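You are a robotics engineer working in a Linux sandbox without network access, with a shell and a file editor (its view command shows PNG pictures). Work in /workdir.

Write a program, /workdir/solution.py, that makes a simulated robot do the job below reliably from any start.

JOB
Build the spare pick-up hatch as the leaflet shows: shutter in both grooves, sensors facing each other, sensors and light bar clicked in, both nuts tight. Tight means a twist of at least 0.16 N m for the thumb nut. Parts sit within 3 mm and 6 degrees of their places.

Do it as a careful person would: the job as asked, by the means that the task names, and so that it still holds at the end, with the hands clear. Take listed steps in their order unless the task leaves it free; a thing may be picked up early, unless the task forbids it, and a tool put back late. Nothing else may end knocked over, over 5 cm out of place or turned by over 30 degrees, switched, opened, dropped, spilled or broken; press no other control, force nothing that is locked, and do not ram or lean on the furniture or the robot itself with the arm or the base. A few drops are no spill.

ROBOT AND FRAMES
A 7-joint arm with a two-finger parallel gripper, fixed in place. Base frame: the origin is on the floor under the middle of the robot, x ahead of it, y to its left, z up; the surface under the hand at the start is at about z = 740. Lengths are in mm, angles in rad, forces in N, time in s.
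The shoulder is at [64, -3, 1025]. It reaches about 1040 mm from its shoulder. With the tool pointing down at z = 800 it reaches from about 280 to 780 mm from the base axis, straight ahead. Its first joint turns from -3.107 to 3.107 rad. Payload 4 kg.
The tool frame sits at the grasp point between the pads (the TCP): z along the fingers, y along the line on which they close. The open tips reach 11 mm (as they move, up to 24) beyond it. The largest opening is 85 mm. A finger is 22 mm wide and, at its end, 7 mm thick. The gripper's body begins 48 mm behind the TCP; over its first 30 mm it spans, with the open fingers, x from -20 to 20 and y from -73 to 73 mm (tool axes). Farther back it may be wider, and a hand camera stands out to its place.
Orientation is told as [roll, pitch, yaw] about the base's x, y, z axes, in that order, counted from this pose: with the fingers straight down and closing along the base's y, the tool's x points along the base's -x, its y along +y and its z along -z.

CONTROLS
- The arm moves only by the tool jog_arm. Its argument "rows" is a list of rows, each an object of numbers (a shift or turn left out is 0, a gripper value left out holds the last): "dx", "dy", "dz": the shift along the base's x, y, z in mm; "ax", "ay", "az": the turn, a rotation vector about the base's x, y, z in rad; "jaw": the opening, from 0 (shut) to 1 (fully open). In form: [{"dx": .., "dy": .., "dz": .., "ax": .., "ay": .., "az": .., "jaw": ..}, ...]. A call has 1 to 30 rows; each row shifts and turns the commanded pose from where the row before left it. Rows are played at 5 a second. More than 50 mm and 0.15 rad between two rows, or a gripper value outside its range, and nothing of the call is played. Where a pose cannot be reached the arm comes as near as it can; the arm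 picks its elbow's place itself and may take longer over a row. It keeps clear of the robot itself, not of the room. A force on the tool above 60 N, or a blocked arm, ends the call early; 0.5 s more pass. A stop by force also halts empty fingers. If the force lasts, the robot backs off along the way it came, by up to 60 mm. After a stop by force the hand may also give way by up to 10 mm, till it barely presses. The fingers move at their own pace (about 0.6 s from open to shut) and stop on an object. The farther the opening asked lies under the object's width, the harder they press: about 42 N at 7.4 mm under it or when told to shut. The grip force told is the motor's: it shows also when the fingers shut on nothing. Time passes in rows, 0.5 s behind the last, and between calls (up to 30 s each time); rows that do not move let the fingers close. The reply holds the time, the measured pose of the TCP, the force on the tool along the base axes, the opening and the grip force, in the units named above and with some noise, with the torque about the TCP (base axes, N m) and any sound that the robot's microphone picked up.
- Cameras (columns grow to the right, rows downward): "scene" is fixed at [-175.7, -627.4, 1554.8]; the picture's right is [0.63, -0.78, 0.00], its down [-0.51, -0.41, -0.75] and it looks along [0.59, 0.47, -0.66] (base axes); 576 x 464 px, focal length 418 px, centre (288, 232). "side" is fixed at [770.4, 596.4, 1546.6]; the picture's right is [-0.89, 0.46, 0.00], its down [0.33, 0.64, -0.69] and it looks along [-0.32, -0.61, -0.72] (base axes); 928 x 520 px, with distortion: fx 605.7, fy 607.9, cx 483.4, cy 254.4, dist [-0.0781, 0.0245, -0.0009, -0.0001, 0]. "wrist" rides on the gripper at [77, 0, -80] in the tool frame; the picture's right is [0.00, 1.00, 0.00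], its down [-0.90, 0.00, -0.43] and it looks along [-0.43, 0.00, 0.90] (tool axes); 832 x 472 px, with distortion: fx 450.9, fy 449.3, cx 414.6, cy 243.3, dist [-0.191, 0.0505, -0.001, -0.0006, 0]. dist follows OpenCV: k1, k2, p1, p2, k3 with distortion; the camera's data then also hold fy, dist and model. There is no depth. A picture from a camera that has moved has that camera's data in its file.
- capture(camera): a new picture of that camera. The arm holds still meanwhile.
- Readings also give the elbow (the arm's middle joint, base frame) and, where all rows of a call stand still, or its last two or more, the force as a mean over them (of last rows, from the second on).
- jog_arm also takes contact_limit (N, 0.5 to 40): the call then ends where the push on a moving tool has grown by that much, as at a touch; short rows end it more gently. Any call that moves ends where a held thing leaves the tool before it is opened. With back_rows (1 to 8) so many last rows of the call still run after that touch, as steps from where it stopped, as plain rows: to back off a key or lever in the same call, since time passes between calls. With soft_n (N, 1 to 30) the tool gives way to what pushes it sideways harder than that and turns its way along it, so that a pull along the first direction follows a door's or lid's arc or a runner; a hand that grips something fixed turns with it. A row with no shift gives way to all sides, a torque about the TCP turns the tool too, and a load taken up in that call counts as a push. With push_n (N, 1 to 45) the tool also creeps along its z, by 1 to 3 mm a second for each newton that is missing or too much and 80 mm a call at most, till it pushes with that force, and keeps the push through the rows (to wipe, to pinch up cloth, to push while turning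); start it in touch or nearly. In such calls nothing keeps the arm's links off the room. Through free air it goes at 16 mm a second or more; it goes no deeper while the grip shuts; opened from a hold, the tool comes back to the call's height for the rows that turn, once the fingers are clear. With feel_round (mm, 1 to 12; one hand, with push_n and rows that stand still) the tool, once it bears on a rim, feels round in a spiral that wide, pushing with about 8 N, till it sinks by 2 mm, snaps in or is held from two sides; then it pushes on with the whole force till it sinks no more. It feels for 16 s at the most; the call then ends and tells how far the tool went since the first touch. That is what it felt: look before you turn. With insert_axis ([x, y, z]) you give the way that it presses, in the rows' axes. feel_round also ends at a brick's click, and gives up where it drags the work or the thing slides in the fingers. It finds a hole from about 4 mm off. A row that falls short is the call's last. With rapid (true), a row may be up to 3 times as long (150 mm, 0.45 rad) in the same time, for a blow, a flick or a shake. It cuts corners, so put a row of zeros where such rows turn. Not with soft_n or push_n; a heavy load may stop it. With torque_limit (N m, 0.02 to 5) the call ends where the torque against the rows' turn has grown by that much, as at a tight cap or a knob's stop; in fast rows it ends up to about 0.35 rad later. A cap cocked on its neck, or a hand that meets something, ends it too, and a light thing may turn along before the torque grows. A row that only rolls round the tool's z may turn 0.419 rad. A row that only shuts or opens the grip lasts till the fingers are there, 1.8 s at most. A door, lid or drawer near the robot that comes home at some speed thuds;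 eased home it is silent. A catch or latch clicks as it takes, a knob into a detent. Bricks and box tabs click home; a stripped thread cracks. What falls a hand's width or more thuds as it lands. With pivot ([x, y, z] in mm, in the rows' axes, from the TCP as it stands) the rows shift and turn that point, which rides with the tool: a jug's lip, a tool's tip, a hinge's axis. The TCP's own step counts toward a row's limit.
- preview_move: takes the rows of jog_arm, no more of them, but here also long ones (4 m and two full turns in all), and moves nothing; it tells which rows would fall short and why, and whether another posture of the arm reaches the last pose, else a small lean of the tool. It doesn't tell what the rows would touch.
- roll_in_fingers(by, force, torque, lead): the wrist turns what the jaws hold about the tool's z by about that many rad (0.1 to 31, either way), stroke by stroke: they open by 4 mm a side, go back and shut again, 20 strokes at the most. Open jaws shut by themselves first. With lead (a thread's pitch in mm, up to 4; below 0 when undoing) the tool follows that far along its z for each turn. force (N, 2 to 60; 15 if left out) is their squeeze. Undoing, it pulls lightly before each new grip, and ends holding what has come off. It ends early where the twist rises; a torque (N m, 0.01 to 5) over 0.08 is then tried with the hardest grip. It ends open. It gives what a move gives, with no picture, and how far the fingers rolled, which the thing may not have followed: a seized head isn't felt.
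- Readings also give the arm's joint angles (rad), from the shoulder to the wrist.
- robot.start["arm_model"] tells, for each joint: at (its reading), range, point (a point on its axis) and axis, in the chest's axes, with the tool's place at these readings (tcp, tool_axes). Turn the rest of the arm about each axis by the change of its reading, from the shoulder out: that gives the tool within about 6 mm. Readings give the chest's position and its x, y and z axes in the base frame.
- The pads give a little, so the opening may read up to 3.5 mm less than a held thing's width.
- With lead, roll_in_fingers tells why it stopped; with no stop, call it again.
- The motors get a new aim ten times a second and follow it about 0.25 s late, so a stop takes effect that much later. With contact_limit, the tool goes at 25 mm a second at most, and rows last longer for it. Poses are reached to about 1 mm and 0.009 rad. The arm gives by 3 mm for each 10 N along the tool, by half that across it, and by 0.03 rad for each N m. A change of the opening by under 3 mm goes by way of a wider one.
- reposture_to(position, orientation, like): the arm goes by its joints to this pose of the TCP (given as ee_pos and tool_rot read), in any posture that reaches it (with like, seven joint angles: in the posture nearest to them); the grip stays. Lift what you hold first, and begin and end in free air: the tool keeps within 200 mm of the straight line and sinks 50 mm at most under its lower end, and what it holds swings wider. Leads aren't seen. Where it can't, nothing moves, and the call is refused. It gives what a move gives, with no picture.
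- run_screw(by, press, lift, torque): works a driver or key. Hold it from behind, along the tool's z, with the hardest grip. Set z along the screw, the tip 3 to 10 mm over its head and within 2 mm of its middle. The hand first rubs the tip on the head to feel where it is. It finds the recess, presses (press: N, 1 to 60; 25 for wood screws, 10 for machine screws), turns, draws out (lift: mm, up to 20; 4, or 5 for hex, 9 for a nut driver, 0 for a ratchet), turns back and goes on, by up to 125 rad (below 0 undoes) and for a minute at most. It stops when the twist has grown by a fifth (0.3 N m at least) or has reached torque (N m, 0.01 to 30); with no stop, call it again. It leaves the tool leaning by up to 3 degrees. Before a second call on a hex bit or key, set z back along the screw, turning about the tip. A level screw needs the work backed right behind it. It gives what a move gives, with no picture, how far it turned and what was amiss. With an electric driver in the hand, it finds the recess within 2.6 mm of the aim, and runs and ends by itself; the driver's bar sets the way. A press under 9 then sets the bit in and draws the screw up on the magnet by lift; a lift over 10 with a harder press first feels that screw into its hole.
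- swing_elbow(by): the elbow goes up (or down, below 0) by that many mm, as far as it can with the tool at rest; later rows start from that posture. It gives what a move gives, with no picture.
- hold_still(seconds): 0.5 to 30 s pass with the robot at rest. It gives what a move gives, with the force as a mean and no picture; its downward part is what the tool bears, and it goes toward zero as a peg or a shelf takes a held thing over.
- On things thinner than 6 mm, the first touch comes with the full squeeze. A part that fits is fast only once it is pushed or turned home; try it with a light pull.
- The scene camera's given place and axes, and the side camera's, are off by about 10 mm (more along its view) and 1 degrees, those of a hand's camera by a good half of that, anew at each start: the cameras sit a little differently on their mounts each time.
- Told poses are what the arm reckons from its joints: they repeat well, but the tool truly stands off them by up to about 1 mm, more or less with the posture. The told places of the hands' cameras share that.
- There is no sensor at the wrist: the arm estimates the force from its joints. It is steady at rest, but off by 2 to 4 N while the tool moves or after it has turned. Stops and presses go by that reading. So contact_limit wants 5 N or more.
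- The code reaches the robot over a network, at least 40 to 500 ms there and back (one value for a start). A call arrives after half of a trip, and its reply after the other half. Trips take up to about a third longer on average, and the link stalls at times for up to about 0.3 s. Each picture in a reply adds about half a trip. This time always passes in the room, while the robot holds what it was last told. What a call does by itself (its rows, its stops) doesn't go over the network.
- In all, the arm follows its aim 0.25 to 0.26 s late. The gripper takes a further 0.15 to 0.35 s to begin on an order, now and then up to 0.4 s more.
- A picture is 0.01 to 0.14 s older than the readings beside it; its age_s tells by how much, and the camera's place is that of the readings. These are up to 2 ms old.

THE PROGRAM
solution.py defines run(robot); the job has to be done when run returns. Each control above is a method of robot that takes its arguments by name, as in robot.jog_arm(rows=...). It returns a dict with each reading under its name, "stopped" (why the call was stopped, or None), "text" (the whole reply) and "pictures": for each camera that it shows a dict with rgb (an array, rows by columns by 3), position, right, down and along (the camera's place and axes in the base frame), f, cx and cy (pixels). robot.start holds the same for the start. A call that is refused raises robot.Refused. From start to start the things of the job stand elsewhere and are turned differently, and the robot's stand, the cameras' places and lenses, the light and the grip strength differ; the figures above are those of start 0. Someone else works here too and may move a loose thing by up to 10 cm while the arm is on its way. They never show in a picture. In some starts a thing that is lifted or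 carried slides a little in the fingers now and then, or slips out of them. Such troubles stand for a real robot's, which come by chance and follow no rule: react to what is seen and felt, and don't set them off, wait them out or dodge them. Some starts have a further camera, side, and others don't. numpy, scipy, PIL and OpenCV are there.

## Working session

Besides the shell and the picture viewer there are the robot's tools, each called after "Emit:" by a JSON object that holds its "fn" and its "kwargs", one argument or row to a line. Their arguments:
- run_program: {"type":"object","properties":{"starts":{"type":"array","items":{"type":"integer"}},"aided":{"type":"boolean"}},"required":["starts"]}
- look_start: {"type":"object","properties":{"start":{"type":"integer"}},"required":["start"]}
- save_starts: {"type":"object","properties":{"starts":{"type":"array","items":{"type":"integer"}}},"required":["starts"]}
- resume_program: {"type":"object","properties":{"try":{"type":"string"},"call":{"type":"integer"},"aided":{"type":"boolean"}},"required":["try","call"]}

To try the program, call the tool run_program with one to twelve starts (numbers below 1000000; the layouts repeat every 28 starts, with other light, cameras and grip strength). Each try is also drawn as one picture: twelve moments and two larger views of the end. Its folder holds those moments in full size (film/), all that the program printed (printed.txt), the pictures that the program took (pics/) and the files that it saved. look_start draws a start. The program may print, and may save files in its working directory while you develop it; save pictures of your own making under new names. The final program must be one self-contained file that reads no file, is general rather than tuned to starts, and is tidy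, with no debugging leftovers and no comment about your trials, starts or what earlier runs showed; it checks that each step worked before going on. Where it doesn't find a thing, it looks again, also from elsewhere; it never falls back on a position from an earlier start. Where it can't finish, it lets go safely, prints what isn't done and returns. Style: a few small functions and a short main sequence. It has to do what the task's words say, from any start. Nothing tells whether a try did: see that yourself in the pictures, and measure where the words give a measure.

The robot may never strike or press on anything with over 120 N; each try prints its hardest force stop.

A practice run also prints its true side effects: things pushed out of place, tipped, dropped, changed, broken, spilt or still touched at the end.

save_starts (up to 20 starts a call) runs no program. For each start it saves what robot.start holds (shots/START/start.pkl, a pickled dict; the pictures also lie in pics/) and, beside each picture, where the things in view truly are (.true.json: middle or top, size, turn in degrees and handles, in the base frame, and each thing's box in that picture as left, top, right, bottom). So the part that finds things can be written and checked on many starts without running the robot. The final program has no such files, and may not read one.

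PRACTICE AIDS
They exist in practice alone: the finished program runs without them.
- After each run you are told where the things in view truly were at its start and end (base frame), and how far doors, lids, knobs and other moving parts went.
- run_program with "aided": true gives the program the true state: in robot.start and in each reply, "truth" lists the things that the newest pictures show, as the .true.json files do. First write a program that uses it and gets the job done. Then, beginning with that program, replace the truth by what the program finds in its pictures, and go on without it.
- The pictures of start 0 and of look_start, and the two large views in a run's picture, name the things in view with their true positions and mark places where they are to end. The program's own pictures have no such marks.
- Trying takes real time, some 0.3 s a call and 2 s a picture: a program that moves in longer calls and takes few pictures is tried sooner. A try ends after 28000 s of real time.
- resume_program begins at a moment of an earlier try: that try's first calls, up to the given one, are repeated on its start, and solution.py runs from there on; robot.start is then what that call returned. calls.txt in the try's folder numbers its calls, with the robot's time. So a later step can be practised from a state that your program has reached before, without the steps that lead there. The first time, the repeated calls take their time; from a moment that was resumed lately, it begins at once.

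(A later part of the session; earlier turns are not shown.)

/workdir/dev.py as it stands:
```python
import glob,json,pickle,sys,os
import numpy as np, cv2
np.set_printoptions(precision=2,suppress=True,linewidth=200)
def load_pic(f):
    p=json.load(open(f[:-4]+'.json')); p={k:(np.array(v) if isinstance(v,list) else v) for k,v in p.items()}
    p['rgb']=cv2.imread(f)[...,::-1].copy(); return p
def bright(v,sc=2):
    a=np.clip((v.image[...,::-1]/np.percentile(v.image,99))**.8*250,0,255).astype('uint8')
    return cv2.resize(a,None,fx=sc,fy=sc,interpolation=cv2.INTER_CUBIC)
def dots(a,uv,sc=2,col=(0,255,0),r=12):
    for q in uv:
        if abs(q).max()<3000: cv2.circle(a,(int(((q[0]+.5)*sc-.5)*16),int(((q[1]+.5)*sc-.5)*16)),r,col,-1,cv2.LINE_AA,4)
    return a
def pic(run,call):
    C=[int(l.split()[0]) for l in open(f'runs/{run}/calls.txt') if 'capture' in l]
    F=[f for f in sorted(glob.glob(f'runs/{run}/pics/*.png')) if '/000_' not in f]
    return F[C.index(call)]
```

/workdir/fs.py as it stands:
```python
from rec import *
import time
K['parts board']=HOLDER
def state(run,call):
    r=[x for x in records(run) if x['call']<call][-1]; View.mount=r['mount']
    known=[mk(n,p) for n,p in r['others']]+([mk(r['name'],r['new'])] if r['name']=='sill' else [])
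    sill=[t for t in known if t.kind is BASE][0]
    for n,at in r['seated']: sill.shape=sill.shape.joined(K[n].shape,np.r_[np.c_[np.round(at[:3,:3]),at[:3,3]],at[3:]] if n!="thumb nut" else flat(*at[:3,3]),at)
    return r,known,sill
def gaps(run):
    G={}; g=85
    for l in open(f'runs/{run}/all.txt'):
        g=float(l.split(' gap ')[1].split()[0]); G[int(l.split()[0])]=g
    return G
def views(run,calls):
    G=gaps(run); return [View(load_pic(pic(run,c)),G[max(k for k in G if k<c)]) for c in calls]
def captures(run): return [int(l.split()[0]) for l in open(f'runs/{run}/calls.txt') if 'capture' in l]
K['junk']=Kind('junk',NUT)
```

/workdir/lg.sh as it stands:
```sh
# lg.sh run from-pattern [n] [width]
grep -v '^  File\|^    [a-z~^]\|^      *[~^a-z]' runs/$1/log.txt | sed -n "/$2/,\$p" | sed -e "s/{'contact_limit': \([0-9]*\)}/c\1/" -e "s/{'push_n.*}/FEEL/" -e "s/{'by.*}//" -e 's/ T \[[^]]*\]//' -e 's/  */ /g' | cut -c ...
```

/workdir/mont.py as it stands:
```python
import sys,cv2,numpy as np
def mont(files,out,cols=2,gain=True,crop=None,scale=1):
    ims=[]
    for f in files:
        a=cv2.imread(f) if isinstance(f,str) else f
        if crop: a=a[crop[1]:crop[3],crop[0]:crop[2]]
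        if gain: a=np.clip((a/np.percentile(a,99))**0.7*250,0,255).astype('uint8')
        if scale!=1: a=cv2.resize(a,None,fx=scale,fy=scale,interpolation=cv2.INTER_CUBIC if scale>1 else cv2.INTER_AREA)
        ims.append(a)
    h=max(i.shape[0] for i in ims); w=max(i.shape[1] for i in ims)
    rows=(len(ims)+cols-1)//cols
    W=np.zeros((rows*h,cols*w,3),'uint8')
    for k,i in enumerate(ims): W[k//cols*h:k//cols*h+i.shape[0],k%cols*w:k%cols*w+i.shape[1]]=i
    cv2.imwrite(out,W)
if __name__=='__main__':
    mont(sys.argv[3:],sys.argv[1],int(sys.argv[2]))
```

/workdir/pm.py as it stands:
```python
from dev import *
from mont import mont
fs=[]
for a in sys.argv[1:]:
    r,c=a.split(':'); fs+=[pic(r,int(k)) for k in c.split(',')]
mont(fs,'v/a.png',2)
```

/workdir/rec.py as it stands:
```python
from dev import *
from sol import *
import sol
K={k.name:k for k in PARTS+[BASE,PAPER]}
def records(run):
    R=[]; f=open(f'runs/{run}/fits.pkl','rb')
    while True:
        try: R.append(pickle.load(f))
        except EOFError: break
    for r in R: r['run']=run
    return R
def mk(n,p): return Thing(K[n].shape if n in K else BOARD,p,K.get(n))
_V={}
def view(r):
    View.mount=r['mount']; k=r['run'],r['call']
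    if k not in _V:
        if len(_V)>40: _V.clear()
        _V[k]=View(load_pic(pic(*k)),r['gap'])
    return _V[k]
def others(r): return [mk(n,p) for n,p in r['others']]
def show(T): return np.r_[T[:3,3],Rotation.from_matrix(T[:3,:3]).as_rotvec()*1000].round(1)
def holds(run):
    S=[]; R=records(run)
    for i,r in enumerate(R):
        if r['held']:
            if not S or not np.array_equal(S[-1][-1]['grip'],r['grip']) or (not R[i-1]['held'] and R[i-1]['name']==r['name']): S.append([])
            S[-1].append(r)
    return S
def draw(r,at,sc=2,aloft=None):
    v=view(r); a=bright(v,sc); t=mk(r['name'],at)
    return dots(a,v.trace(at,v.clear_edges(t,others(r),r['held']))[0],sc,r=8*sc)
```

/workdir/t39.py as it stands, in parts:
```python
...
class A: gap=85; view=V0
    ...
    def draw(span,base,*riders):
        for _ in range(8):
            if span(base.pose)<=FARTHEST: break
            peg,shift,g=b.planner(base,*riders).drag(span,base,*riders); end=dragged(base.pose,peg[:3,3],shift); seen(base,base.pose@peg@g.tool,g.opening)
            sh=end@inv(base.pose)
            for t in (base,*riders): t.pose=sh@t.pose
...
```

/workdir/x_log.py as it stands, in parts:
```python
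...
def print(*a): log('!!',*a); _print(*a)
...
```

Emit:
{"fn": "run_program", "kwargs": {
  "starts": [89,106,137,64,75,49,51,54,31,37,29,30],
  "aided": true
}}

```text
start 89: the program ran to its end; ended at 916 s after 320 calls; force stops 0; side effects: none; picture: runs/032_start89/film.png
truly, at the start (base frame, mm): hatch sill middle [396.0, 383.0, 839.0], turned 26.0 degrees; door guide middle [146.0, 698.0, 832.0], turned -123.0 degrees; cup rail middle [542.0, 88.0, 747.0], turned 57.0 degrees; door guide middle [211.0, 637.0, 832.0], turned -143.0 degrees; cup rail middle [728.0, 191.0, 747.0], turned -49.0 degrees; bay grid middle [867.0, 193.0, 746.0], turned 51.0 degrees; shutter pane middle [223.0, 714.0, 828.0], turned -43.0 degrees; head bar middle [530.0, 202.0, 751.0], turned 43.0 degrees; beam sender middle [301.0, 560.0, 756.0], turned 72.0 degrees; beam receiver middle [137.0, 408.0, 756.0], turned 143.0 degrees; thumb nut middle [210.0, 504.0, 746.0], turned -110.0 degrees; thumb nut middle [174.0, 435.0, 746.0], turned -117.0 degrees; light bar middle [620.0, 209.0, 748.0], turned 36.0 degrees
truly, at the end (base frame, mm): hatch sill middle [396.0, 383.0, 839.0], turned 26.0 degrees; door guide middle [494.0, 502.0, 833.0], turned -153.0 degrees; cup rail middle [486.0, 407.0, 760.0], turned 25.0 degrees; door guide middle [241.0, 381.0, 833.0], turned 25.0 degrees; cup rail middle [320.0, 327.0, 760.0], turned -155.0 degrees; bay grid middle [403.0, 367.0, 759.0], turned 25.0 degrees; shutter pane middle [368.0, 442.0, 829.0], turned -155.0 degrees; head bar middle [368.0, 442.0, 924.0], turned 26.0 degrees; beam sender middle [287.0, 311.0, 769.0], turned 25.0 degrees; beam receiver middle [519.0, 422.0, 769.0],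 turned 26.0 degrees; thumb nut middle [497.0, 503.0, 937.0], turned 14.0 degrees; thumb nut middle [239.0, 380.0, 937.0], turned -23.0 degrees; light bar middle [368.0, 442.0, 940.0], turned 25.0 degrees; parts board middle [200.0, 690.0, 761.0], turned -44.0 degrees
door guide: stopped in row 1: the held thing left the tool; the commanded pose is now the measured one
thumb nut: stopped in row 2: the held thing left the tool; the commanded pose is now the measured one
The hatch is built.

start 106: the program ran to its end; ended at 1043 s after 297 calls; force stops 0; side effects: none; picture: runs/032_start106/film.png
truly, at the start (base frame, mm): hatch sill middle [481.0, 251.0, 839.0], turned -111.0 degrees; door guide middle [269.0, 648.0, 832.0], turned -145.0 degrees; cup rail middle [728.0, -137.0, 747.0], turned -4.0 degrees; door guide middle [307.0, 567.0, 832.0], turned -165.0 degrees; cup rail middle [669.0, 401.0, 747.0], turned 47.0 degrees; bay grid middle [629.0, -20.0, 746.0], turned 49.0 degrees; shutter pane middle [346.0, 635.0, 828.0], turned -65.0 degrees; head bar middle [680.0, 131.0, 751.0], turned 45.0 degrees; beam sender middle [567.0, 557.0, 756.0], turned -153.0 degrees; beam receiver middle [432.0, 491.0, 756.0], turned -100.0 degrees; thumb nut middle [311.0, 360.0, 746.0], turned 176.0 degrees; thumb nut middle [156.0, 446.0, 746.0], turned -126.0 degrees; light bar middle [821.0, 28.0, 748.0], turned -25.0 degrees; parts board middle [316.0, 621.0, 761.0], turned -65.0 degrees
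truly, at the end (base frame, mm): hatch sill middle [481.0, 251.0, 839.0], turned -111.0 degrees; door guide middle [491.0, 98.0, 833.0], turned 69.0 degrees; cup rail middle [498.0, 344.0, 760.0], turned 69.0 degrees; door guide middle [593.0, 359.0, 833.0], turned -110.0 degrees; cup rail middle [432.0, 172.0, 760.0], turned 69.0 degrees; bay grid middle [465.0, 258.0, 759.0], turned 69.0 degrees; shutter pane middle [542.0, 229.0, 829.0], turned -111.0 degrees; head bar middle [542.0, 229.0, 924.0], turned 69.0 degrees; beam sender middle [511.0, 378.0, 769.0], turned -111.0 degrees; beam receiver middle [418.0, 138.0, 769.0], turned -111.0 degrees; thumb nut middle [490.0, 94.0, 937.0], turned -97.0 degrees; thumb nut middle [594.0, 361.0, 937.0], turned -33.0 degrees; light bar middle [542.0, 229.0, 940.0], turned 69.0 degrees; hatch leaflet middle [879.0, 386.0, 873.0], turned -49.0 degrees
The hatch is built.

start 137: the program ran to its end; ended at 971 s after 317 calls; force stops 0; side effects: none; picture: runs/032_start137/film.png
truly, at the start (base frame, mm): hatch sill middle [464.0, 263.0, 839.0], turned 124.0 degrees; door guide middle [234.0, 593.0, 832.0], turned -127.0 degrees; cup rail middle [806.0, 81.0, 747.0], turned -48.0 degrees; door guide middle [295.0, 528.0, 832.0], turned -147.0 degrees; cup rail middle [767.0, -56.0, 747.0], turned -70.0 degrees; bay grid middle [891.0, 26.0, 746.0], turned 137.0 degrees; shutter pane middle [312.0, 604.0, 828.0], turned -47.0 degrees; head bar middle [854.0, 184.0, 751.0], turned -44.0 degrees; beam sender middle [237.0, 494.0, 756.0], turned -43.0 degrees; beam receiver middle [643.0, 415.0, 756.0], turned 165.0 degrees; thumb nut middle [449.0, 603.0, 746.0], turned 149.0 degrees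; thumb nut middle [291.0, 226.0, 746.0], turned -96.0 degrees; light bar middle [693.0, 135.0, 748.0], turned 71.0 degrees
truly, at the end (base frame, mm): hatch sill middle [464.0, 263.0, 839.0], turned 123.0 degrees; door guide middle [332.0, 344.0, 833.0], turned -56.0 degrees; cup rail middle [529.0, 195.0, 760.0], turned -56.0 degrees; door guide middle [487.0, 109.0, 833.0], turned 124.0 degrees; cup rail middle [428.0, 350.0, 760.0], turned -56.0 degrees; bay grid middle [478.0, 273.0, 759.0], turned 123.0 degrees; shutter pane middle [409.0, 227.0, 829.0], turned 123.0 degrees; head bar middle [409.0, 227.0, 924.0], turned -56.0 degrees; beam sender middle [550.0, 166.0, 769.0], turned 123.0 degrees; beam receiver middle [408.0, 380.0, 769.0], turned 123.0 degrees; thumb nut middle [330.0, 346.0, 937.0], turned -117.0 degrees; thumb nut middle [488.0, 108.0, 937.0], turned -9.0 degrees; light bar middle [409.0, 227.0, 940.0], turned -56.0 degrees
receiver: it is not where it was seen
The hatch is built.

start 64: the program ran to its end; ended at 971 s after 320 calls; force stops 0; side effects: none; picture: runs/032_start64/film.png
truly, at the start (base frame, mm): hatch sill middle [445.0, 307.0, 839.0], turned -45.0 degrees; door guide middle [206.0, 591.0, 832.0], turned -106.0 degrees; cup rail middle [653.0, 105.0, 747.0], turned 68.0 degrees; door guide middle [287.0, 553.0, 832.0], turned -126.0 degrees; cup rail middle [723.0, -39.0, 747.0], turned -164.0 degrees; bay grid middle [546.0, -9.0, 746.0], turned -73.0 degrees; shutter pane middle [274.0, 630.0, 828.0], turned -26.0 degrees; head bar middle [329.0, 172.0, 751.0], turned -39.0 degrees; beam sender middle [66.0, 435.0, 756.0], turned 131.0 degrees; beam receiver middle [559.0,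 504.0, 756.0], turned 84.0 degrees; thumb nut middle [144.0, 511.0, 746.0], turned 74.0 degrees; thumb nut middle [84.0, 389.0, 746.0], turned 144.0 degrees; light bar middle [844.0, 120.0, 748.0], turned 137.0 degrees
truly, at the end (base frame, mm): hatch sill middle [445.0, 307.0, 839.0], turned -45.0 degrees; door guide middle [393.0, 452.0, 833.0], turned -44.0 degrees; cup rail middle [368.0, 359.0, 760.0], turned 135.0 degrees; door guide middle [591.0, 254.0, 833.0], turned 136.0 degrees; cup rail middle [499.0, 230.0, 760.0], turned -45.0 degrees; bay grid middle [434.0, 294.0, 759.0], turned -45.0 degrees; shutter pane middle [492.0, 353.0, 829.0], turned 135.0 degrees; head bar middle [492.0, 352.0, 924.0], turned -45.0 degrees; beam sender middle [342.0, 385.0, 769.0], turned -45.0 degrees; beam receiver middle [524.0, 204.0, 769.0], turned -45.0 degrees; thumb nut middle [593.0, 252.0, 937.0], turned 167.0 degrees; thumb nut middle [390.0, 454.0, 937.0], turned -121.0 degrees; light bar middle [492.0, 352.0, 940.0], turned 135.0 degrees
bay grid: the fingers missed it
head bar: it does not sit in its place
The hatch is built.

start 75: the program ran to its end; ended at 881 s after 291 calls; force stops 0; side effects: none; picture: runs/032_start75/film.png
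truly, at the start (base frame, mm): hatch sill middle [433.0, 226.0, 839.0], turned 146.0 degrees; door guide middle [257.0, 576.0, 832.0], turned -106.0 degrees; cup rail middle [607.0, 379.0, 747.0], turned -174.0 degrees; door guide middle [337.0, 536.0, 832.0], turned -126.0 degrees; cup rail middle [690.0, -20.0, 747.0], turned 39.0 degrees; bay grid middle [794.0, -109.0, 746.0], turned 156.0 degrees; shutter pane middle [325.0, 613.0, 828.0], turned -26.0 degrees; head bar middle [626.0, 114.0, 751.0], turned 45.0 degrees; beam sender middle [242.0, 355.0, 756.0], turned 40.0 degrees; beam receiver middle [90.0, 413.0, 756.0], turned -22.0 degrees; thumb nut middle [317.0, 131.0, 746.0], turned -87.0 degrees; thumb nut middle [465.0, 481.0, 746.0], turned -71.0 degrees; light bar middle [594.0, -78.0, 748.0], turned 80.0 degrees; parts board middle [311.0, 584.0, 761.0], turned -26.0 degrees
truly, at the end (base frame, mm): hatch sill middle [433.0, 226.0, 839.0], turned 146.0 degrees; door guide middle [281.0, 248.0, 833.0], turned -34.0 degrees; cup rail middle [366.0, 291.0, 760.0], turned 147.0 degrees; door guide middle [513.0, 94.0, 833.0], turned 147.0 degrees; cup rail middle [519.0, 189.0, 760.0], turned 147.0 degrees; bay grid middle [443.0, 240.0, 759.0], turned 147.0 degrees; shutter pane middle [397.0, 171.0, 829.0], turned 146.0 degrees; head bar middle [396.0, 172.0, 924.0], turned -34.0 degrees; beam sender middle [550.0, 169.0, 769.0], turned 147.0 degrees; beam receiver middle [336.0, 312.0, 769.0], turned 146.0 degrees; thumb nut middle [516.0, 92.0, 937.0], turned 34.0 degrees; thumb nut middle [278.0, 251.0, 937.0], turned 56.0 degrees; light bar middle [396.0, 172.0, 940.0], turned -34.0 degrees
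head bar: it does not sit in its place
The hatch is built.

start 49: the program ran to its end; ended at 1080 s after 335 calls; force stops 0; side effects: none; picture: runs/032_start49/film.png
truly, at the start (base frame, mm): hatch sill middle [379.0, -47.0, 839.0], turned -107.0 degrees; door guide middle [496.0, 337.0, 832.0], turned -163.0 degrees; cup rail middle [427.0, -363.0, 747.0], turned 131.0 degrees; door guide middle [507.0, 248.0, 832.0], turned 177.0 degrees; cup rail middle [560.0, -372.0, 747.0], turned 97.0 degrees; bay grid middle [307.0, -367.0, 746.0], turned 73.0 degrees; shutter pane middle [565.0, 300.0, 828.0], turned -83.0 degrees; head bar middle [437.0, -266.0, 751.0], turned -3.0 degrees; beam sender middle [334.0, 296.0, 756.0], turned 142.0 degrees; beam receiver middle [354.0, 175.0, 756.0], turned -52.0 degrees; thumb nut middle [616.0, -3.0, 746.0], turned -77.0 degrees; thumb nut middle [544.0, 6.0, 746.0], turned 97.0 degrees; light bar middle [460.0, -498.0, 748.0], turned 47.0 degrees; parts board middle [532.0, 296.0, 761.0], turned -83.0 degrees
truly, at the end (base frame, mm): hatch sill middle [379.0, -47.0, 839.0], turned -107.0 degrees; door guide middle [399.0, -201.0, 833.0], turned 74.0 degrees; cup rail middle [389.0, 45.0, 760.0], turned 73.0 degrees; door guide middle [482.0, 67.0, 833.0], turned -106.0 degrees; cup rail middle [335.0, -131.0, 760.0], turned 73.0 degrees; bay grid middle [361.0, -43.0, 759.0], turned -107.0 degrees; shutter pane middle [441.0, -68.0, 829.0], turned -107.0 degrees; head bar middle [441.0, -67.0, 924.0], turned 73.0 degrees; beam sender middle [400.0, 81.0, 769.0], turned -107.0 degrees; beam receiver middle [324.0, -165.0, 769.0], turned -107.0 degrees; thumb nut middle [483.0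, 70.0, 937.0], turned 72.0 degrees; thumb nut middle [399.0, -203.0, 937.0], turned -164.0 degrees; light bar middle [441.0, -67.0, 940.0], turned -107.0 degrees
bay grid: stopped in row 13: the held thing left the tool; the commanded pose is now the measured one
The hatch is built.

start 51: the program ran to its end; ended at 1557 s after 471 calls; force stops 0; side effects: none; picture: runs/032_start51/film.png
truly, at the start (base frame, mm): hatch sill middle [367.0, 310.0, 839.0], turned 131.0 degrees; door guide middle [154.0, 615.0, 832.0], turned -104.0 degrees; cup rail middle [689.0, 150.0, 747.0], turned -39.0 degrees; door guide middle [235.0, 579.0, 832.0], turned -124.0 degrees; cup rail middle [621.0, 218.0, 747.0], turned -103.0 degrees; bay grid middle [756.0, 71.0, 746.0], turned -19.0 degrees; shutter pane middle [221.0, 655.0, 828.0], turned -24.0 degrees; head bar middle [506.0, 411.0, 751.0], turned 130.0 degrees; beam sender middle [439.0, 579.0, 756.0], turned -35.0 degrees; beam receiver middle [94.0, 434.0, 756.0], turned -85.0 degrees; thumb nut middle [299.0, 162.0, 746.0], turned 31.0 degrees; thumb nut middle [190.0, 297.0, 746.0], turned -171.0 degrees; light bar middle [616.0, -85.0, 748.0], turned 120.0 degrees; parts board middle [207.0, 625.0, 761.0], turned -24.0 degrees
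truly, at the end (base frame, mm): hatch sill middle [367.0, 310.0, 839.0], turned 131.0 degrees; door guide middle [226.0, 375.0, 833.0], turned -49.0 degrees; cup rail middle [320.0, 392.0, 760.0], turned -49.0 degrees; door guide middle [408.0, 162.0, 833.0], turned 130.0 degrees; cup rail middle [440.0, 252.0, 760.0], turned -49.0 degrees; bay grid middle [380.0, 322.0, 759.0], turned 131.0 degrees; shutter pane middle [318.0, 269.0, 829.0], turned -49.0 degrees; head bar middle [317.0, 268.0, 924.0], turned 131.0 degrees; beam sender middle [464.0, 224.0, 769.0], turned 131.0 degrees; beam receiver middle [297.0, 419.0, 769.0], turned 131.0 degrees; thumb nut middle [410.0, 159.0, 937.0], turned 173.0 degrees; thumb nut middle [224.0, 376.0, 937.0], turned -72.0 degrees; light bar middle [317.0, 268.0, 940.0], turned -49.0 degrees
cup rail: the fingers missed it
cup rail: stopped in row 15: the held thing left the tool; the commanded pose is now the measured one
cup rail: stopped in row 17: the held thing left the tool; the commanded pose is now the measured one
head bar: stopped in row 8: the held thing left the tool; the commanded pose is now the measured one
head bar: it does not sit in its place
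The hatch is built.

start 54: the program ran to its end; ended at 1898 s after 635 calls; force stops 0; side effects: none; picture: runs/032_start54/film.png
truly, at the start (base frame, mm): hatch sill middle [371.0, 207.0, 839.0], turned 137.0 degrees; door guide middle [143.0, 553.0, 832.0], turned -131.0 degrees; cup rail middle [526.0, 254.0, 747.0], turned -101.0 degrees; door guide middle [199.0, 484.0, 832.0], turned -151.0 degrees; cup rail middle [848.0, 75.0, 747.0], turned 37.0 degrees; bay grid middle [669.0, 85.0, 746.0], turned 30.0 degrees; shutter pane middle [221.0, 559.0, 828.0], turned -51.0 degrees; head bar middle [603.0, 129.0, 751.0], turned 43.0 degrees; beam sender middle [399.0, 504.0, 756.0], turned 119.0 degrees; beam receiver middle [16.0, 484.0, 756.0], turned -43.0 degrees; thumb nut middle [85.0, 422.0, 746.0], turned -70.0 degrees; thumb nut middle [536.0, 369.0, 746.0], turned 57.0 degrees; light bar middle [719.0, -85.0, 748.0], turned 18.0 degrees; parts board middle [195.0, 539.0, 761.0], turned -51.0 degrees
truly, at the end (base frame, mm): hatch sill middle [370.0, 206.0, 839.0], turned 137.0 degrees; door guide middle [224.0, 254.0, 833.0], turned -44.0 degrees; cup rail middle [450.0, 156.0, 760.0], turned -43.0 degrees; door guide middle [429.0, 62.0, 833.0], turned 137.0 degrees; cup rail middle [315.0, 282.0, 760.0], turned -43.0 degrees; bay grid middle [383.0, 219.0, 759.0], turned -43.0 degrees; shutter pane middle [327.0, 157.0, 829.0], turned 137.0 degrees; head bar middle [326.0, 159.0, 924.0], turned -43.0 degrees; beam sender middle [477.0, 132.0, 769.0], turned 137.0 degrees; beam receiver middle [289.0, 307.0, 769.0], turned 137.0 degrees; thumb nut middle [222.0, 257.0, 937.0], turned 18.0 degrees; thumb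 nut middle [430.0, 61.0, 937.0], turned 158.0 degrees; light bar middle [326.0, 159.0, 940.0], turned -43.0 degrees
cup rail: stopped in row 7: the held thing left the tool; the commanded pose is now the measured one
sender: stopped in row 15: the held thing left the tool; the commanded pose is now the measured one
sender: it has slipped out of the fingers
door guide: stopped in row 1: the held thing left the tool; the commanded pose is now the measured one
head bar: it does not sit in its place
light bar: stopped in row 18: the held thing left the tool; the commanded pose is now the measured one
The hatch is built.

start 31: the program ran to its end; ended at 924 s after 316 calls; force stops 0; side effects: none; picture: runs/032_start31/film.png
truly, at the start (base frame, mm): hatch sill middle [376.0, 300.0, 839.0], turned -10.0 degrees; door guide middle [226.0, 677.0, 832.0], turned -113.0 degrees; cup rail middle [772.0, 133.0, 747.0], turned 61.0 degrees; door guide middle [300.0, 628.0, 832.0], turned -133.0 degrees; cup rail middle [756.0, 37.0, 747.0], turned 61.0 degrees; bay grid middle [645.0, -28.0, 746.0], turned -88.0 degrees; shutter pane middle [298.0, 706.0, 828.0], turned -33.0 degrees; head bar middle [550.0, 162.0, 751.0], turned 46.0 degrees; beam sender middle [165.0, 403.0, 756.0], turned 105.0 degrees; beam receiver middle [-11.0, 507.0, 756.0], turned -17.0 degrees; thumb nut middle [54.0, 408.0, 746.0], turned -121.0 degrees; thumb nut middle [125.0, 558.0, 746.0], turned 126.0 degrees; light bar middle [604.0, 112.0, 748.0], turned 25.0 degrees; hatch leaflet middle [778.0, 415.0, 873.0], turned -50.0 degrees
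truly, at the end (base frame, mm): hatch sill middle [377.0, 300.0, 839.0], turned -11.0 degrees; door guide middle [251.0, 389.0, 833.0], turned -11.0 degrees; cup rail middle [283.0, 299.0, 760.0], turned 170.0 degrees; door guide middle [527.0, 338.0, 833.0], turned 170.0 degrees; cup rail middle [464.0, 266.0, 760.0], turned -10.0 degrees; bay grid middle [374.0, 282.0, 759.0], turned -11.0 degrees; shutter pane middle [390.0, 363.0, 829.0], turned 169.0 degrees; head bar middle [388.0, 364.0, 924.0], turned -11.0 degrees; beam sender middle [247.0, 306.0, 769.0], turned -11.0 degrees; beam receiver middle [500.0, 259.0, 769.0], turned -11.0 degrees; thumb nut middle [529.0, 338.0, 937.0], turned -73.0 degrees; thumb nut middle [248.0, 390.0, 937.0], turned -132.0 degrees; light bar middle [388.0, 364.0, 940.0], turned -11.0 degrees
The hatch is built.

start 37: the program ran to its end; ended at 1010 s after 287 calls; force stops 0; side effects: none; picture: runs/032_start37/film.png
truly, at the start (base frame, mm): hatch sill middle [480.0, -58.0, 839.0], turned -94.0 degrees; door guide middle [421.0, 314.0, 832.0], turned -169.0 degrees; cup rail middle [606.0, -496.0, 747.0], turned -73.0 degrees; door guide middle [423.0, 225.0, 832.0], turned 171.0 degrees; cup rail middle [612.0, -392.0, 747.0], turned 32.0 degrees; bay grid middle [398.0, -456.0, 746.0], turned -49.0 degrees; shutter pane middle [486.0, 271.0, 828.0], turned -89.0 degrees; head bar middle [501.0, -259.0, 751.0], turned 1.0 degrees; beam sender middle [355.0, 268.0, 756.0], turned -23.0 degrees; beam receiver middle [661.0, 99.0, 756.0], turned 178.0 degrees; thumb nut middle [317.0, -52.0, 746.0], turned 69.0 degrees; thumb nut middle [286.0, 30.0, 746.0], turned -105.0 degrees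; light bar middle [418.0, -323.0, 748.0], turned 171.0 degrees; parts board middle [453.0, 270.0, 761.0], turned -89.0 degrees
truly, at the end (base frame, mm): hatch sill middle [480.0, -58.0, 839.0], turned -94.0 degrees; door guide middle [505.0, 115.0, 753.0], turned -88.0 degrees; cup rail middle [455.0, -149.0, 760.0], turned -94.0 degrees; door guide middle [555.0, 75.0, 833.0], turned -95.0 degrees; cup rail middle [470.0, 35.0, 760.0], turned 86.0 degrees; bay grid middle [462.0, -58.0, 759.0], turned -95.0 degrees; shutter pane middle [484.0, 272.0, 828.0], turned -89.0 degrees; head bar middle [501.0, -259.0, 751.0], turned 1.0 degrees; beam sender middle [472.0, 71.0, 769.0], turned -94.0 degrees; beam receiver middle [452.0, -185.0, 769.0], turned -94.0 degrees; thumb nut middle [317.0, -52.0, 746.0], turned 69.0 degrees; thumb nut middle [286.0, 30.0, 746.0], turned -105.0 degrees; light bar middle [418.0, -323.0, 748.0], turned 171.0 degrees; parts board middle [453.0, 270.0, 761.0], turned -89.0 degrees
door guide: stopped in row 24: the held thing left the tool; the commanded pose is now the measured one
door guide: there is no way to take it
door guide: there is no way to take it
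door guide: there is no way to take it
door guide: there is no way to take it
door guide: there is no way to take it
door guide: there is no way to take it
door guide: there is no way to take it
door guide: there is no way to take it
Stopped: the door guide could not be put in its place. Not built in: door guide, shutter, head bar, thumb nut, thumb nut, light bar

start 29: the program ran to its end; ended at 1140 s after 356 calls; force stops 0; side effects: none; picture: runs/032_start29/film.png
truly, at the start (base frame, mm): hatch sill middle [366.0, 363.0, 839.0], turned -49.0 degrees; door guide middle [94.0, 633.0, 832.0], turned -142.0 degrees; cup rail middle [545.0, -36.0, 747.0], turned -106.0 degrees; door guide middle [135.0, 554.0, 832.0], turned -162.0 degrees; cup rail middle [693.0, -26.0, 747.0], turned -155.0 degrees; bay grid middle [726.0, 103.0, 746.0], turned -116.0 degrees; shutter pane middle [171.0, 623.0, 828.0], turned -62.0 degrees; head bar middle [512.0, 187.0, 751.0], turned 42.0 degrees; beam sender middle [501.0, 596.0, 756.0], turned 121.0 degrees; beam receiver middle [-11.0, 471.0, 756.0], turned -163.0 degrees; thumb nut middle [139.0, 408.0, 746.0], turned 19.0 degrees; thumb nut middle [230.0, 263.0, 746.0], turned -180.0 degrees; light bar middle [551.0, 103.0, 748.0], turned 46.0 degrees; parts board middle [142.0, 608.0, 761.0], turned -62.0 degrees
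truly, at the end (base frame, mm): hatch sill middle [366.0, 363.0, 839.0], turned -49.0 degrees; door guide middle [507.0, 301.0, 833.0], turned 131.0 degrees; cup rail middle [292.0, 421.0, 760.0], turned 132.0 degrees; door guide middle [322.0, 511.0, 833.0], turned -48.0 degrees; cup rail middle [413.0, 282.0, 760.0], turned -49.0 degrees; bay grid middle [352.0, 352.0, 759.0], turned -49.0 degrees; shutter pane middle [415.0, 406.0, 829.0], turned -49.0 degrees; head bar middle [415.0, 407.0, 924.0], turned 131.0 degrees; beam sender middle [267.0, 447.0, 769.0], turned -49.0 degrees; beam receiver middle [437.0, 255.0, 769.0], turned -49.0 degrees; thumb nut middle [509.0, 299.0, 937.0], turned 126.0 degrees; thumb nut middle [320.0, 513.0, 937.0], turned -79.0 degrees; light bar middle [415.0, 407.0, 940.0], turned 131.0 degrees; hatch leaflet middle [751.0, 421.0, 873.0], turned -51.0 degrees
cup rail: the fingers missed it
The hatch is built.

start 30: the program ran to its end; ended at 978 s after 340 calls; force stops 0; side effects: none; picture: runs/032_start30/film.png
truly, at the start (base frame, mm): hatch sill middle [405.0, 305.0, 839.0], turned -45.0 degrees; door guide middle [72.0, 552.0, 832.0], turned -121.0 degrees; cup rail middle [492.0, 114.0, 747.0], turned 122.0 degrees; door guide middle [139.0, 494.0, 832.0], turned -141.0 degrees; cup rail middle [755.0, 145.0, 747.0], turned -174.0 degrees; bay grid middle [647.0, -19.0, 746.0], turned -162.0 degrees; shutter pane middle [147.0, 571.0, 828.0], turned -41.0 degrees; head bar middle [497.0, 401.0, 751.0], turned 133.0 degrees; beam sender middle [179.0, 275.0, 756.0], turned 63.0 degrees; beam receiver middle [248.0, 432.0, 756.0], turned 75.0 degrees; thumb nut middle [215.0, 308.0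, 746.0], turned -100.0 degrees; thumb nut middle [66.0, 457.0, 746.0], turned 22.0 degrees; light bar middle [625.0, 234.0, 748.0], turned -142.0 degrees; parts board middle [126.0, 546.0, 761.0], turned -41.0 degrees; hatch leaflet middle [742.0, 424.0, 873.0], turned -41.0 degrees
truly, at the end (base frame, mm): hatch sill middle [405.0, 305.0, 839.0], turned -45.0 degrees; door guide middle [550.0, 251.0, 833.0], turned 135.0 degrees; cup rail middle [328.0, 357.0, 760.0], turned 135.0 degrees; door guide middle [352.0, 449.0, 833.0], turned -45.0 degrees; cup rail middle [458.0, 226.0, 760.0], turned 135.0 degrees; bay grid middle [393.0, 292.0, 759.0], turned 135.0 degrees; shutter pane middle [451.0, 350.0, 829.0], turned 135.0 degrees; head bar middle [452.0, 351.0, 924.0], turned 135.0 degrees; beam sender middle [302.0, 383.0, 769.0], turned -45.0 degrees; beam receiver middle [483.0, 201.0, 769.0], turned -45.0 degrees; thumb nut middle [552.0, 249.0, 937.0], turned 6.0 degrees; thumb nut middle [350.0, 452.0, 937.0], turned 95.0 degrees; light bar middle [452.0, 351.0, 940.0], turned 135.0 degrees; hatch leaflet middle [742.0, 424.0, 873.0], turned -41.0 degrees
head bar: it does not sit in its place
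thumb nut: the fingers missed it
The hatch is built.
```

```bash
cd /workdir; for s in 64 75 51 54 30; do grep -B6 -A3 '!! head bar: it does not sit' runs/032_start$s/log.txt | cut -c1-170; echo; done; sh lg.sh 032_start37 'left the tool' 14 220
```

```text
  lower to -3: 19.9 [  2.7   0.   10.   -2.6 -63.6  -1.2] F [-0.3, -0.7, -0.8]
   #240 jog_ 3 {'push_n': 9, 'feel_round': 3, 'insert_axis': [0, 0, -1]} 504.7 [491.7, 353.9, 940.2] F [-1.3, 0.3, -1.8] T [-0.19, -0.37, -0.06] gap 25.8 30.2 the tool we
  #242 hold [-0.9  0.4 55.4] true-est [0.9 0.6 1. ] tilt 0
  lower to -3: 3.0 [  1.4   0.9   0.8  -2.8 -14.7  -3.2] F [-1.1, -0.5, -0.8]
  #245 fit sill 0.95 [-0.1  0.1  0.2 -0.4  0.7  0.4] true-est [-1.6  1.6 -0.4] tilt 0
  #245 fit head bar 0.41 [-0.3  2.1 -0.1  0.1  0.3 -4.3] true-est [-0.4 -0.5  0.1] tilt 0
!! head bar: it does not sit in its place
found again head bar call 254 [ 492.6  351.3  913.     0.7   -1.2 2355.5] up [0. 0. 1.] askew False [([492.0, 352.0, 924.0], 0, [913.0, 936.0])]
  seated [   0.9   63.3  172.9    0.2   -1.6 3139. ]
== thumb nut [  85.3  388.3  739.9   -0.     0.  2723.6] call 254 t 528.1

  #208 hold [ 0.   0.4 -3.7] true-est [1.1 0.1 0.3] tilt 3
  lower to 11: 11.2 [ -1.2   1.1   8.2   5.8 -19.1  -1.9] F [0.5, -0.1, 0.9]
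  #210 hold [ 0.  -0.4 -1.8] true-est [ 1.   0.3 -1. ] tilt 0
  lower to -3: 2.5 [ -1.2   1.4  -0.1   6.6 -16.9  -0.1] F [-0.4, -0.4, 1.1]
  #213 fit sill 0.89 [ 0.2  0.2  0.  -0.6 -0.5 -0. ] true-est [ 0.8 -1.6 -0.4] tilt 0
  #213 fit head bar 0.51 [ 0.  -0.2  0.1  0.4 -0.5  1.5] true-est [-0.  -1.3 -0.8] tilt 0
!! head bar: it does not sit in its place
found again head bar call 222 [ 395.4  172.   912.6   -0.2    0.5 -587.5] up [0. 0. 1.] askew False [([396.0, 172.0, 925.0], 0, [913.0, 936.0])]
  seated [    0.6    64.1   172.6    -0.1     1.4 -3140.4]
== thumb nut [ 317.3  130.4  739.8    0.     0.  2718.2] call 222 t 423.9

  #387 hold [ -0.9   0.8 102.1] true-est [ 1.  -1.   0.5] tilt 0
  lower to 11: 4.3 [-1.9 -0.1  1.1  0.4 20.9  5.2] F [0.7, -0.5, -0.3]
  #389 hold [ -0.8   1.  101.2] true-est [ 1.  -1.2  0.9] tilt 0
  lower to -3: 4.5 [-2.  -0.3  1.4  0.5 19.6  4.2] F [-0.1, 1.1, -0.7]
  #392 fit sill 0.95 [-0.  -0.1  0.2 -0.9  0.7  0.3] true-est [-1.  -0.8 -0.4] tilt 0
  #392 fit head bar 0.52 [ 0.3  0.  -0.  -0.4 -0.4  1.7] true-est [-0.7 -1.   0.2] tilt 0
!! head bar: it does not sit in its place
found again head bar call 400 [ 317.3  268.9  913.1   -0.6    1.9 2283.6] up [0. 0. 1.] askew False [([317.0, 268.0, 924.0], 0, [913.0, 936.0])]
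  seated [  0.1  65.2 173.    2.1   0.4   4.1]
== thumb nut [ 300.3  162.1  739.8    0.     0.  2722. ] call 400 t 1051.7

  #528 hold [ 0.  -0.2 -2.9] true-est [ 0.7 -1.7 -0. ] tilt 0
  lower to 11: 1.1 [-0.7  1.4  1.  -5.1 -0.7 -2.2] F [-0.2, -0.3, -0.8]
  #530 hold [ 0.  -0.1 -3.9] true-est [ 0.8 -1.4 -0.1] tilt 0
  lower to -3: 1.2 [-0.8  1.6  1.  -5.2 -1.1 -2.6] F [-0.1, 1.0, -1.9]
  #533 fit sill 0.94 [-0.4 -0.  -0.  -0.3  0.4  0.2] true-est [-0.1 -3.8 -0.7] tilt 0
  #533 fit head bar 0.47 [ 0.4 -0.  -0.1 -0.  -0.5  1.8] true-est [-0.7 -3.1 -0.2] tilt 0
!! head bar: it does not sit in its place
found again head bar call 542 [ 324.4  157.7  912.3   -1.5    0.1 -755. ] up [0. 0. 1.] askew False [([326.0, 159.0, 924.0], 0, [913.0, 936.0])]
  seated [   0.7   64.   172.5    0.2   -2.7 3135.2]
== thumb nut [ 533.   368.2  739.9   -0.     0.  2720.1] call 542 t 1356.1

  #240 hold [ 0.  -0.3  2.7] true-est [ 1.3 -0.7  0.1] tilt 1
  lower to 11: 10.5 [ 1.3  0.2  9.9 -2.8 -3.6  3.5] F [1.2, -2.6, -0.9]
  #242 hold [ 0.  -0.2  3.1] true-est [ 1.4 -0.7 -0.7] tilt 0
  lower to -3: 1.0 [ 0.6 -0.5  0.2 -3.   5.2  1.8] F [-0.8, 1.5, -0.2]
  #245 fit sill 0.97 [-0.  -0.4  0.1 -0.7  0.7 -0.2] true-est [-0.9 -1.6 -0.4] tilt 0
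  #245 fit head bar 0.49 [-0.4  0.1 -0.1  0.1  0.3 -3.2] true-est [-0.4 -2.4  0.1] tilt 0
!! head bar: it does not sit in its place
found again head bar call 254 [ 451.   350.1  913.    -0.3   -1.2 2358.5] up [0. 0. 1.] askew False [([452.0, 351.0, 924.0], 0, [913.0, 936.0])]
  seated [  -0.1   65.9  172.9   -0.8   -2.6 3139.8]
== thumb nut [ 214.6  306.2  739.9   -0.    -0.  2721. ] call 254 t 476.7

 #151 jog_ 24 386.3 [556.0, 74.7, 1126.7] F [-2.1, 0.2, -0.5] gap 0.0 22.8 heard: thud stopped in row 24: the held thing left the tool
!! door guide: stopped in row 24: the held thing left the tool; the commanded pose is now the measured one
found again door guide call 166 [ 425.7 118.5 753.2 2208.9 -27.3 2209. ] up [1. 0. 0.] askew False [([505.0, 115.0, 753.0], 90, [740.0, 766.0]), ([423.0, 225.0, 832.0], 0, [752.0, 912.0])]
== door guide [ 422.4 226.8 752. 0.3 -0. 2995.4] call 166 t 428.2
 take w 24.0 48.0 tool [ 0. 0. 154.3] axis [ 0. 0. -1.] wrist [468.24 0.92 -0.71]
 #170 fit door guide 0.83 [ 0.7 -0.8 0.1 -0.7 0.2 19.1] true-est [1.6 2.5 0.2] tilt 0
 #174 memo 0.86 386 [ 0.2 0.1 -0.6] true-est [1.7 1.7 0.2] tilt 0
 #177 hold [ 0. -0. 0.1] true-est [-1.6 0.6 -0.4] tilt 0
 #177 fit sill 0.91 [-0.8 -1.1 0. -0.3 -0.4 -2. ] true-est [-1. 1.1 -0.5] tilt 0
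 #179 hold [ 0. -0.1 0.1] true-est [-1.9 0.6 0.1] tilt 0
 #179 fit sill 0.88 [-0.1 -0.3 0. 0.3 -0.3 -0.3] true-est [-1. 1.5 -0.5] tilt 0
 #182 hold [-0. -0. -0.1] true-est [-1.3 0.5 0.3] tilt 0
 lower to 171: 170.7 [ 0.3 0.2 170.7 1.1 -0.8 -1.3] F [-0.7, 0.0, -1.6]
 #185 hold [-0. -0.1 0.1] true-est [-1.4 0.3 0.1] tilt 0
```

```bash
cd /workdir; cat > t41.py <<'E'
from fs import *
out=[]
for run in sys.argv[1:]:
    R=[r for r in records(run) if r['name']=='head bar' and not r['held']]
    r=R[-1]; a=draw(r,r['new'],2); out.append(cv2.resize(a,None,fx=.55,fy=.55,interpolation=cv2.INTER_AREA)); print(run,r['call'],round(r['support'],2))
cv2.imwrite('v/a.png',np.vstack([np.hstack(out[i:i+2]) for i in range(0,len(out),2)]))
E
python t41.py 032_start64 032_start75 032_start30 032_start89; cp v/a.png v/b.png; python pm.py 032_start37:165,166 032_start37:163,161
```

```text
032_start64 245 0.41
032_start75 213 0.51
032_start30 245 0.49
032_start89 236 0.65Traceback (most recent call last):
  File "/workdir/pm.py", line 5, in <module>
    r,c=a.split(':'); fs+=[pic(r,int(k)) for k in c.split(',')]
                           ~~~^^^^^^^^^^
  File "/workdir/dev.py", line 17, in pic
    return F[C.index(call)]
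             ~~~~~~~^^^^^^
ValueError: 165 is not in list
```

View /workdir/v/b.png

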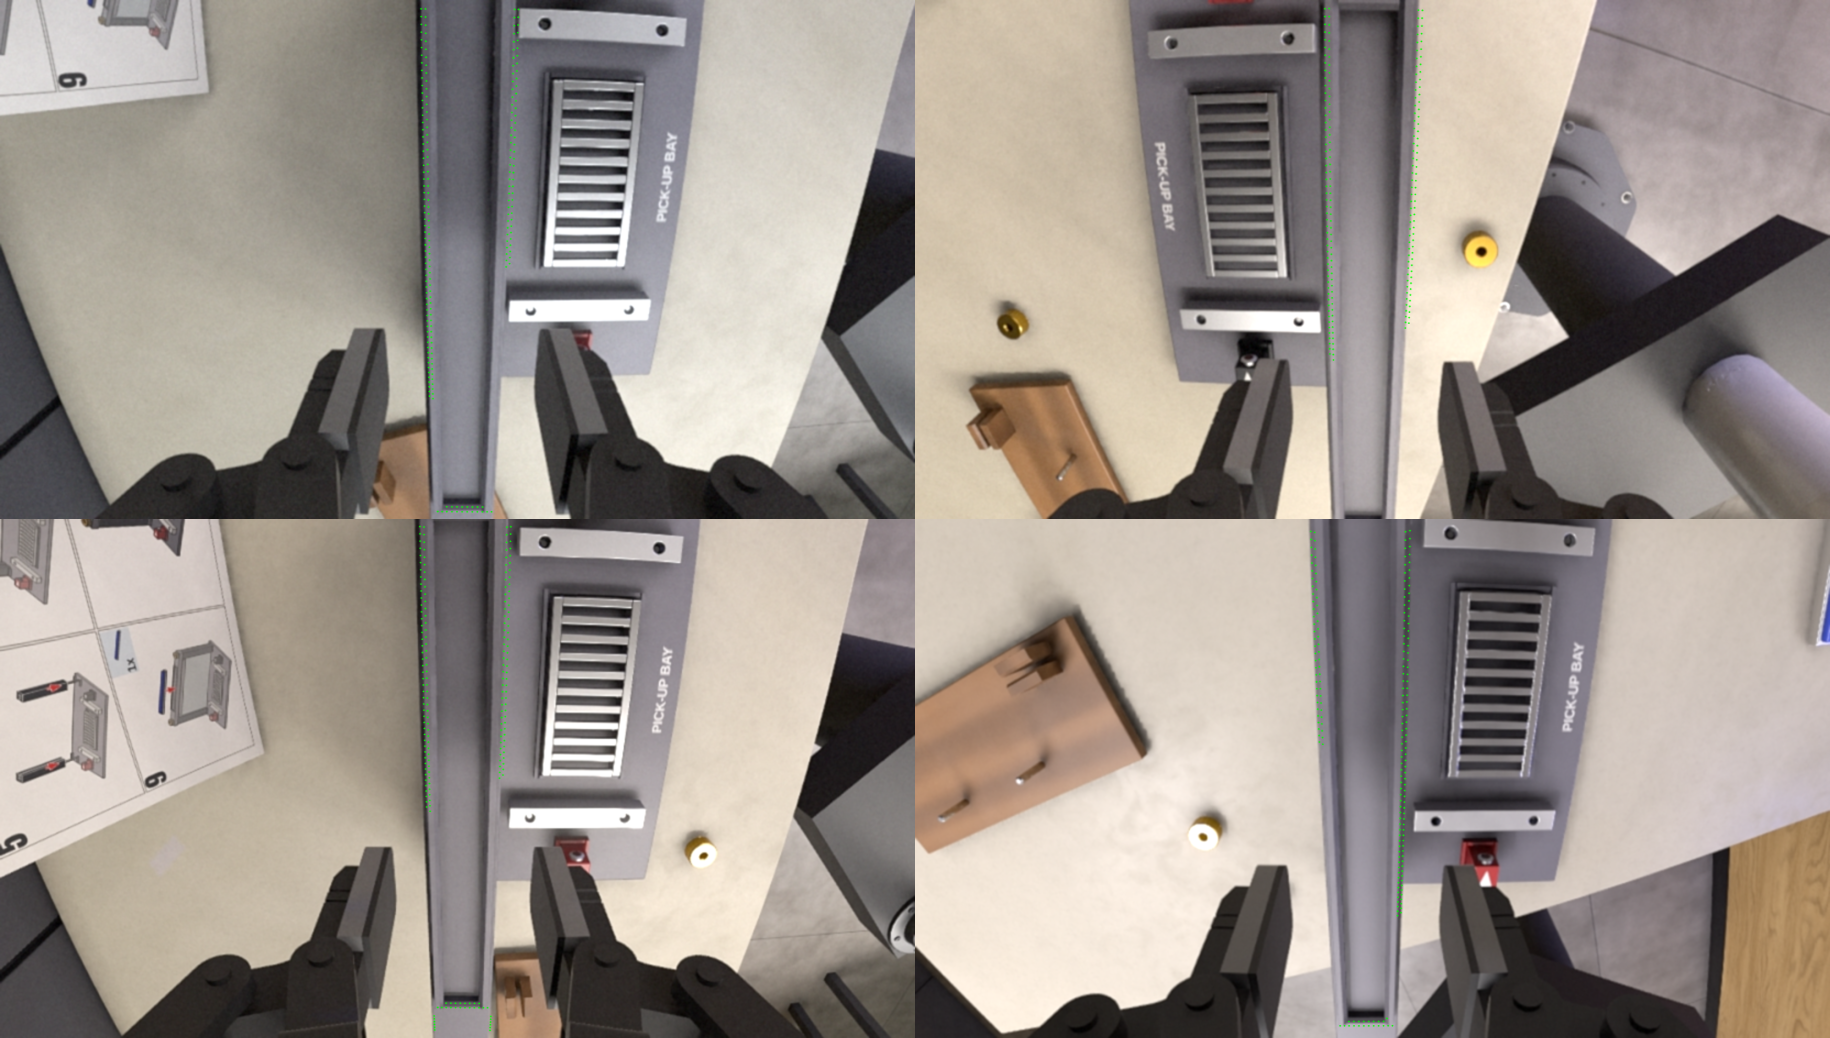

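```bash
cd /workdir; grep capture runs/032_start37/calls.txt | awk '$1>150 && $1<230{printf "%s ",$1}'; echo; sh lg.sh 032_start37 'seated.*752\|lower to -3: [0-9]\.' 300 200 | tail -22 | head -12; python pm.py 032_start37:$(grep capture runs/032_start37/calls.txt | awk '$1>192{print $1}' | head -4 | tail -2| paste -sd,)
```

```text
156 158 160 162 164 166 170 174 177 179 182 185 188 192 194 196 198 200 202 206 208 210 212 214 216 220 222 224 226 228 
found again door guide call 230 [ 425.8 118.3 753.1 2209.2 -27. 2209.1] up [1. 0. 0.] askew False [([505.0, 115.0, 753.0], 90, [740.0, 766.0]), ([555.0, 75.0, 833.0], 0, [753.0, 913.0])]
== door guide [ 425.8 118.3 753.1 2209.2 -27. 2209.1] call 230 t 696.5
 fetch to None
!! door guide: there is no way to take it
found again door guide call 244 [ 425.7 118.6 753.3 2208.8 -27.7 2208.9] up [1. 0. 0.] askew False [([505.0, 115.0, 753.0], 90, [740.0, 766.0]), ([555.0, 75.0, 833.0], 0, [753.0, 913.0])]
== door guide [ 425.7 118.6 753.3 2208.8 -27.7 2208.9] call 244 t 766.2
 fetch to None
!! door guide: there is no way to take it
found again door guide call 258 [ 425.8 118.4 753.3 2208.9 -27.4 2209. ] up [1. 0. 0.] askew False [([505.0, 115.0, 753.0], 90, [740.0, 766.0]), ([555.0, 75.0, 833.0], 0, [753.0, 913.0])]
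== door guide [ 425.8 118.4 753.3 2208.9 -27.4 2209. ] call 258 t 836.3
 fetch to None
!! door guide: there is no way to take it
```

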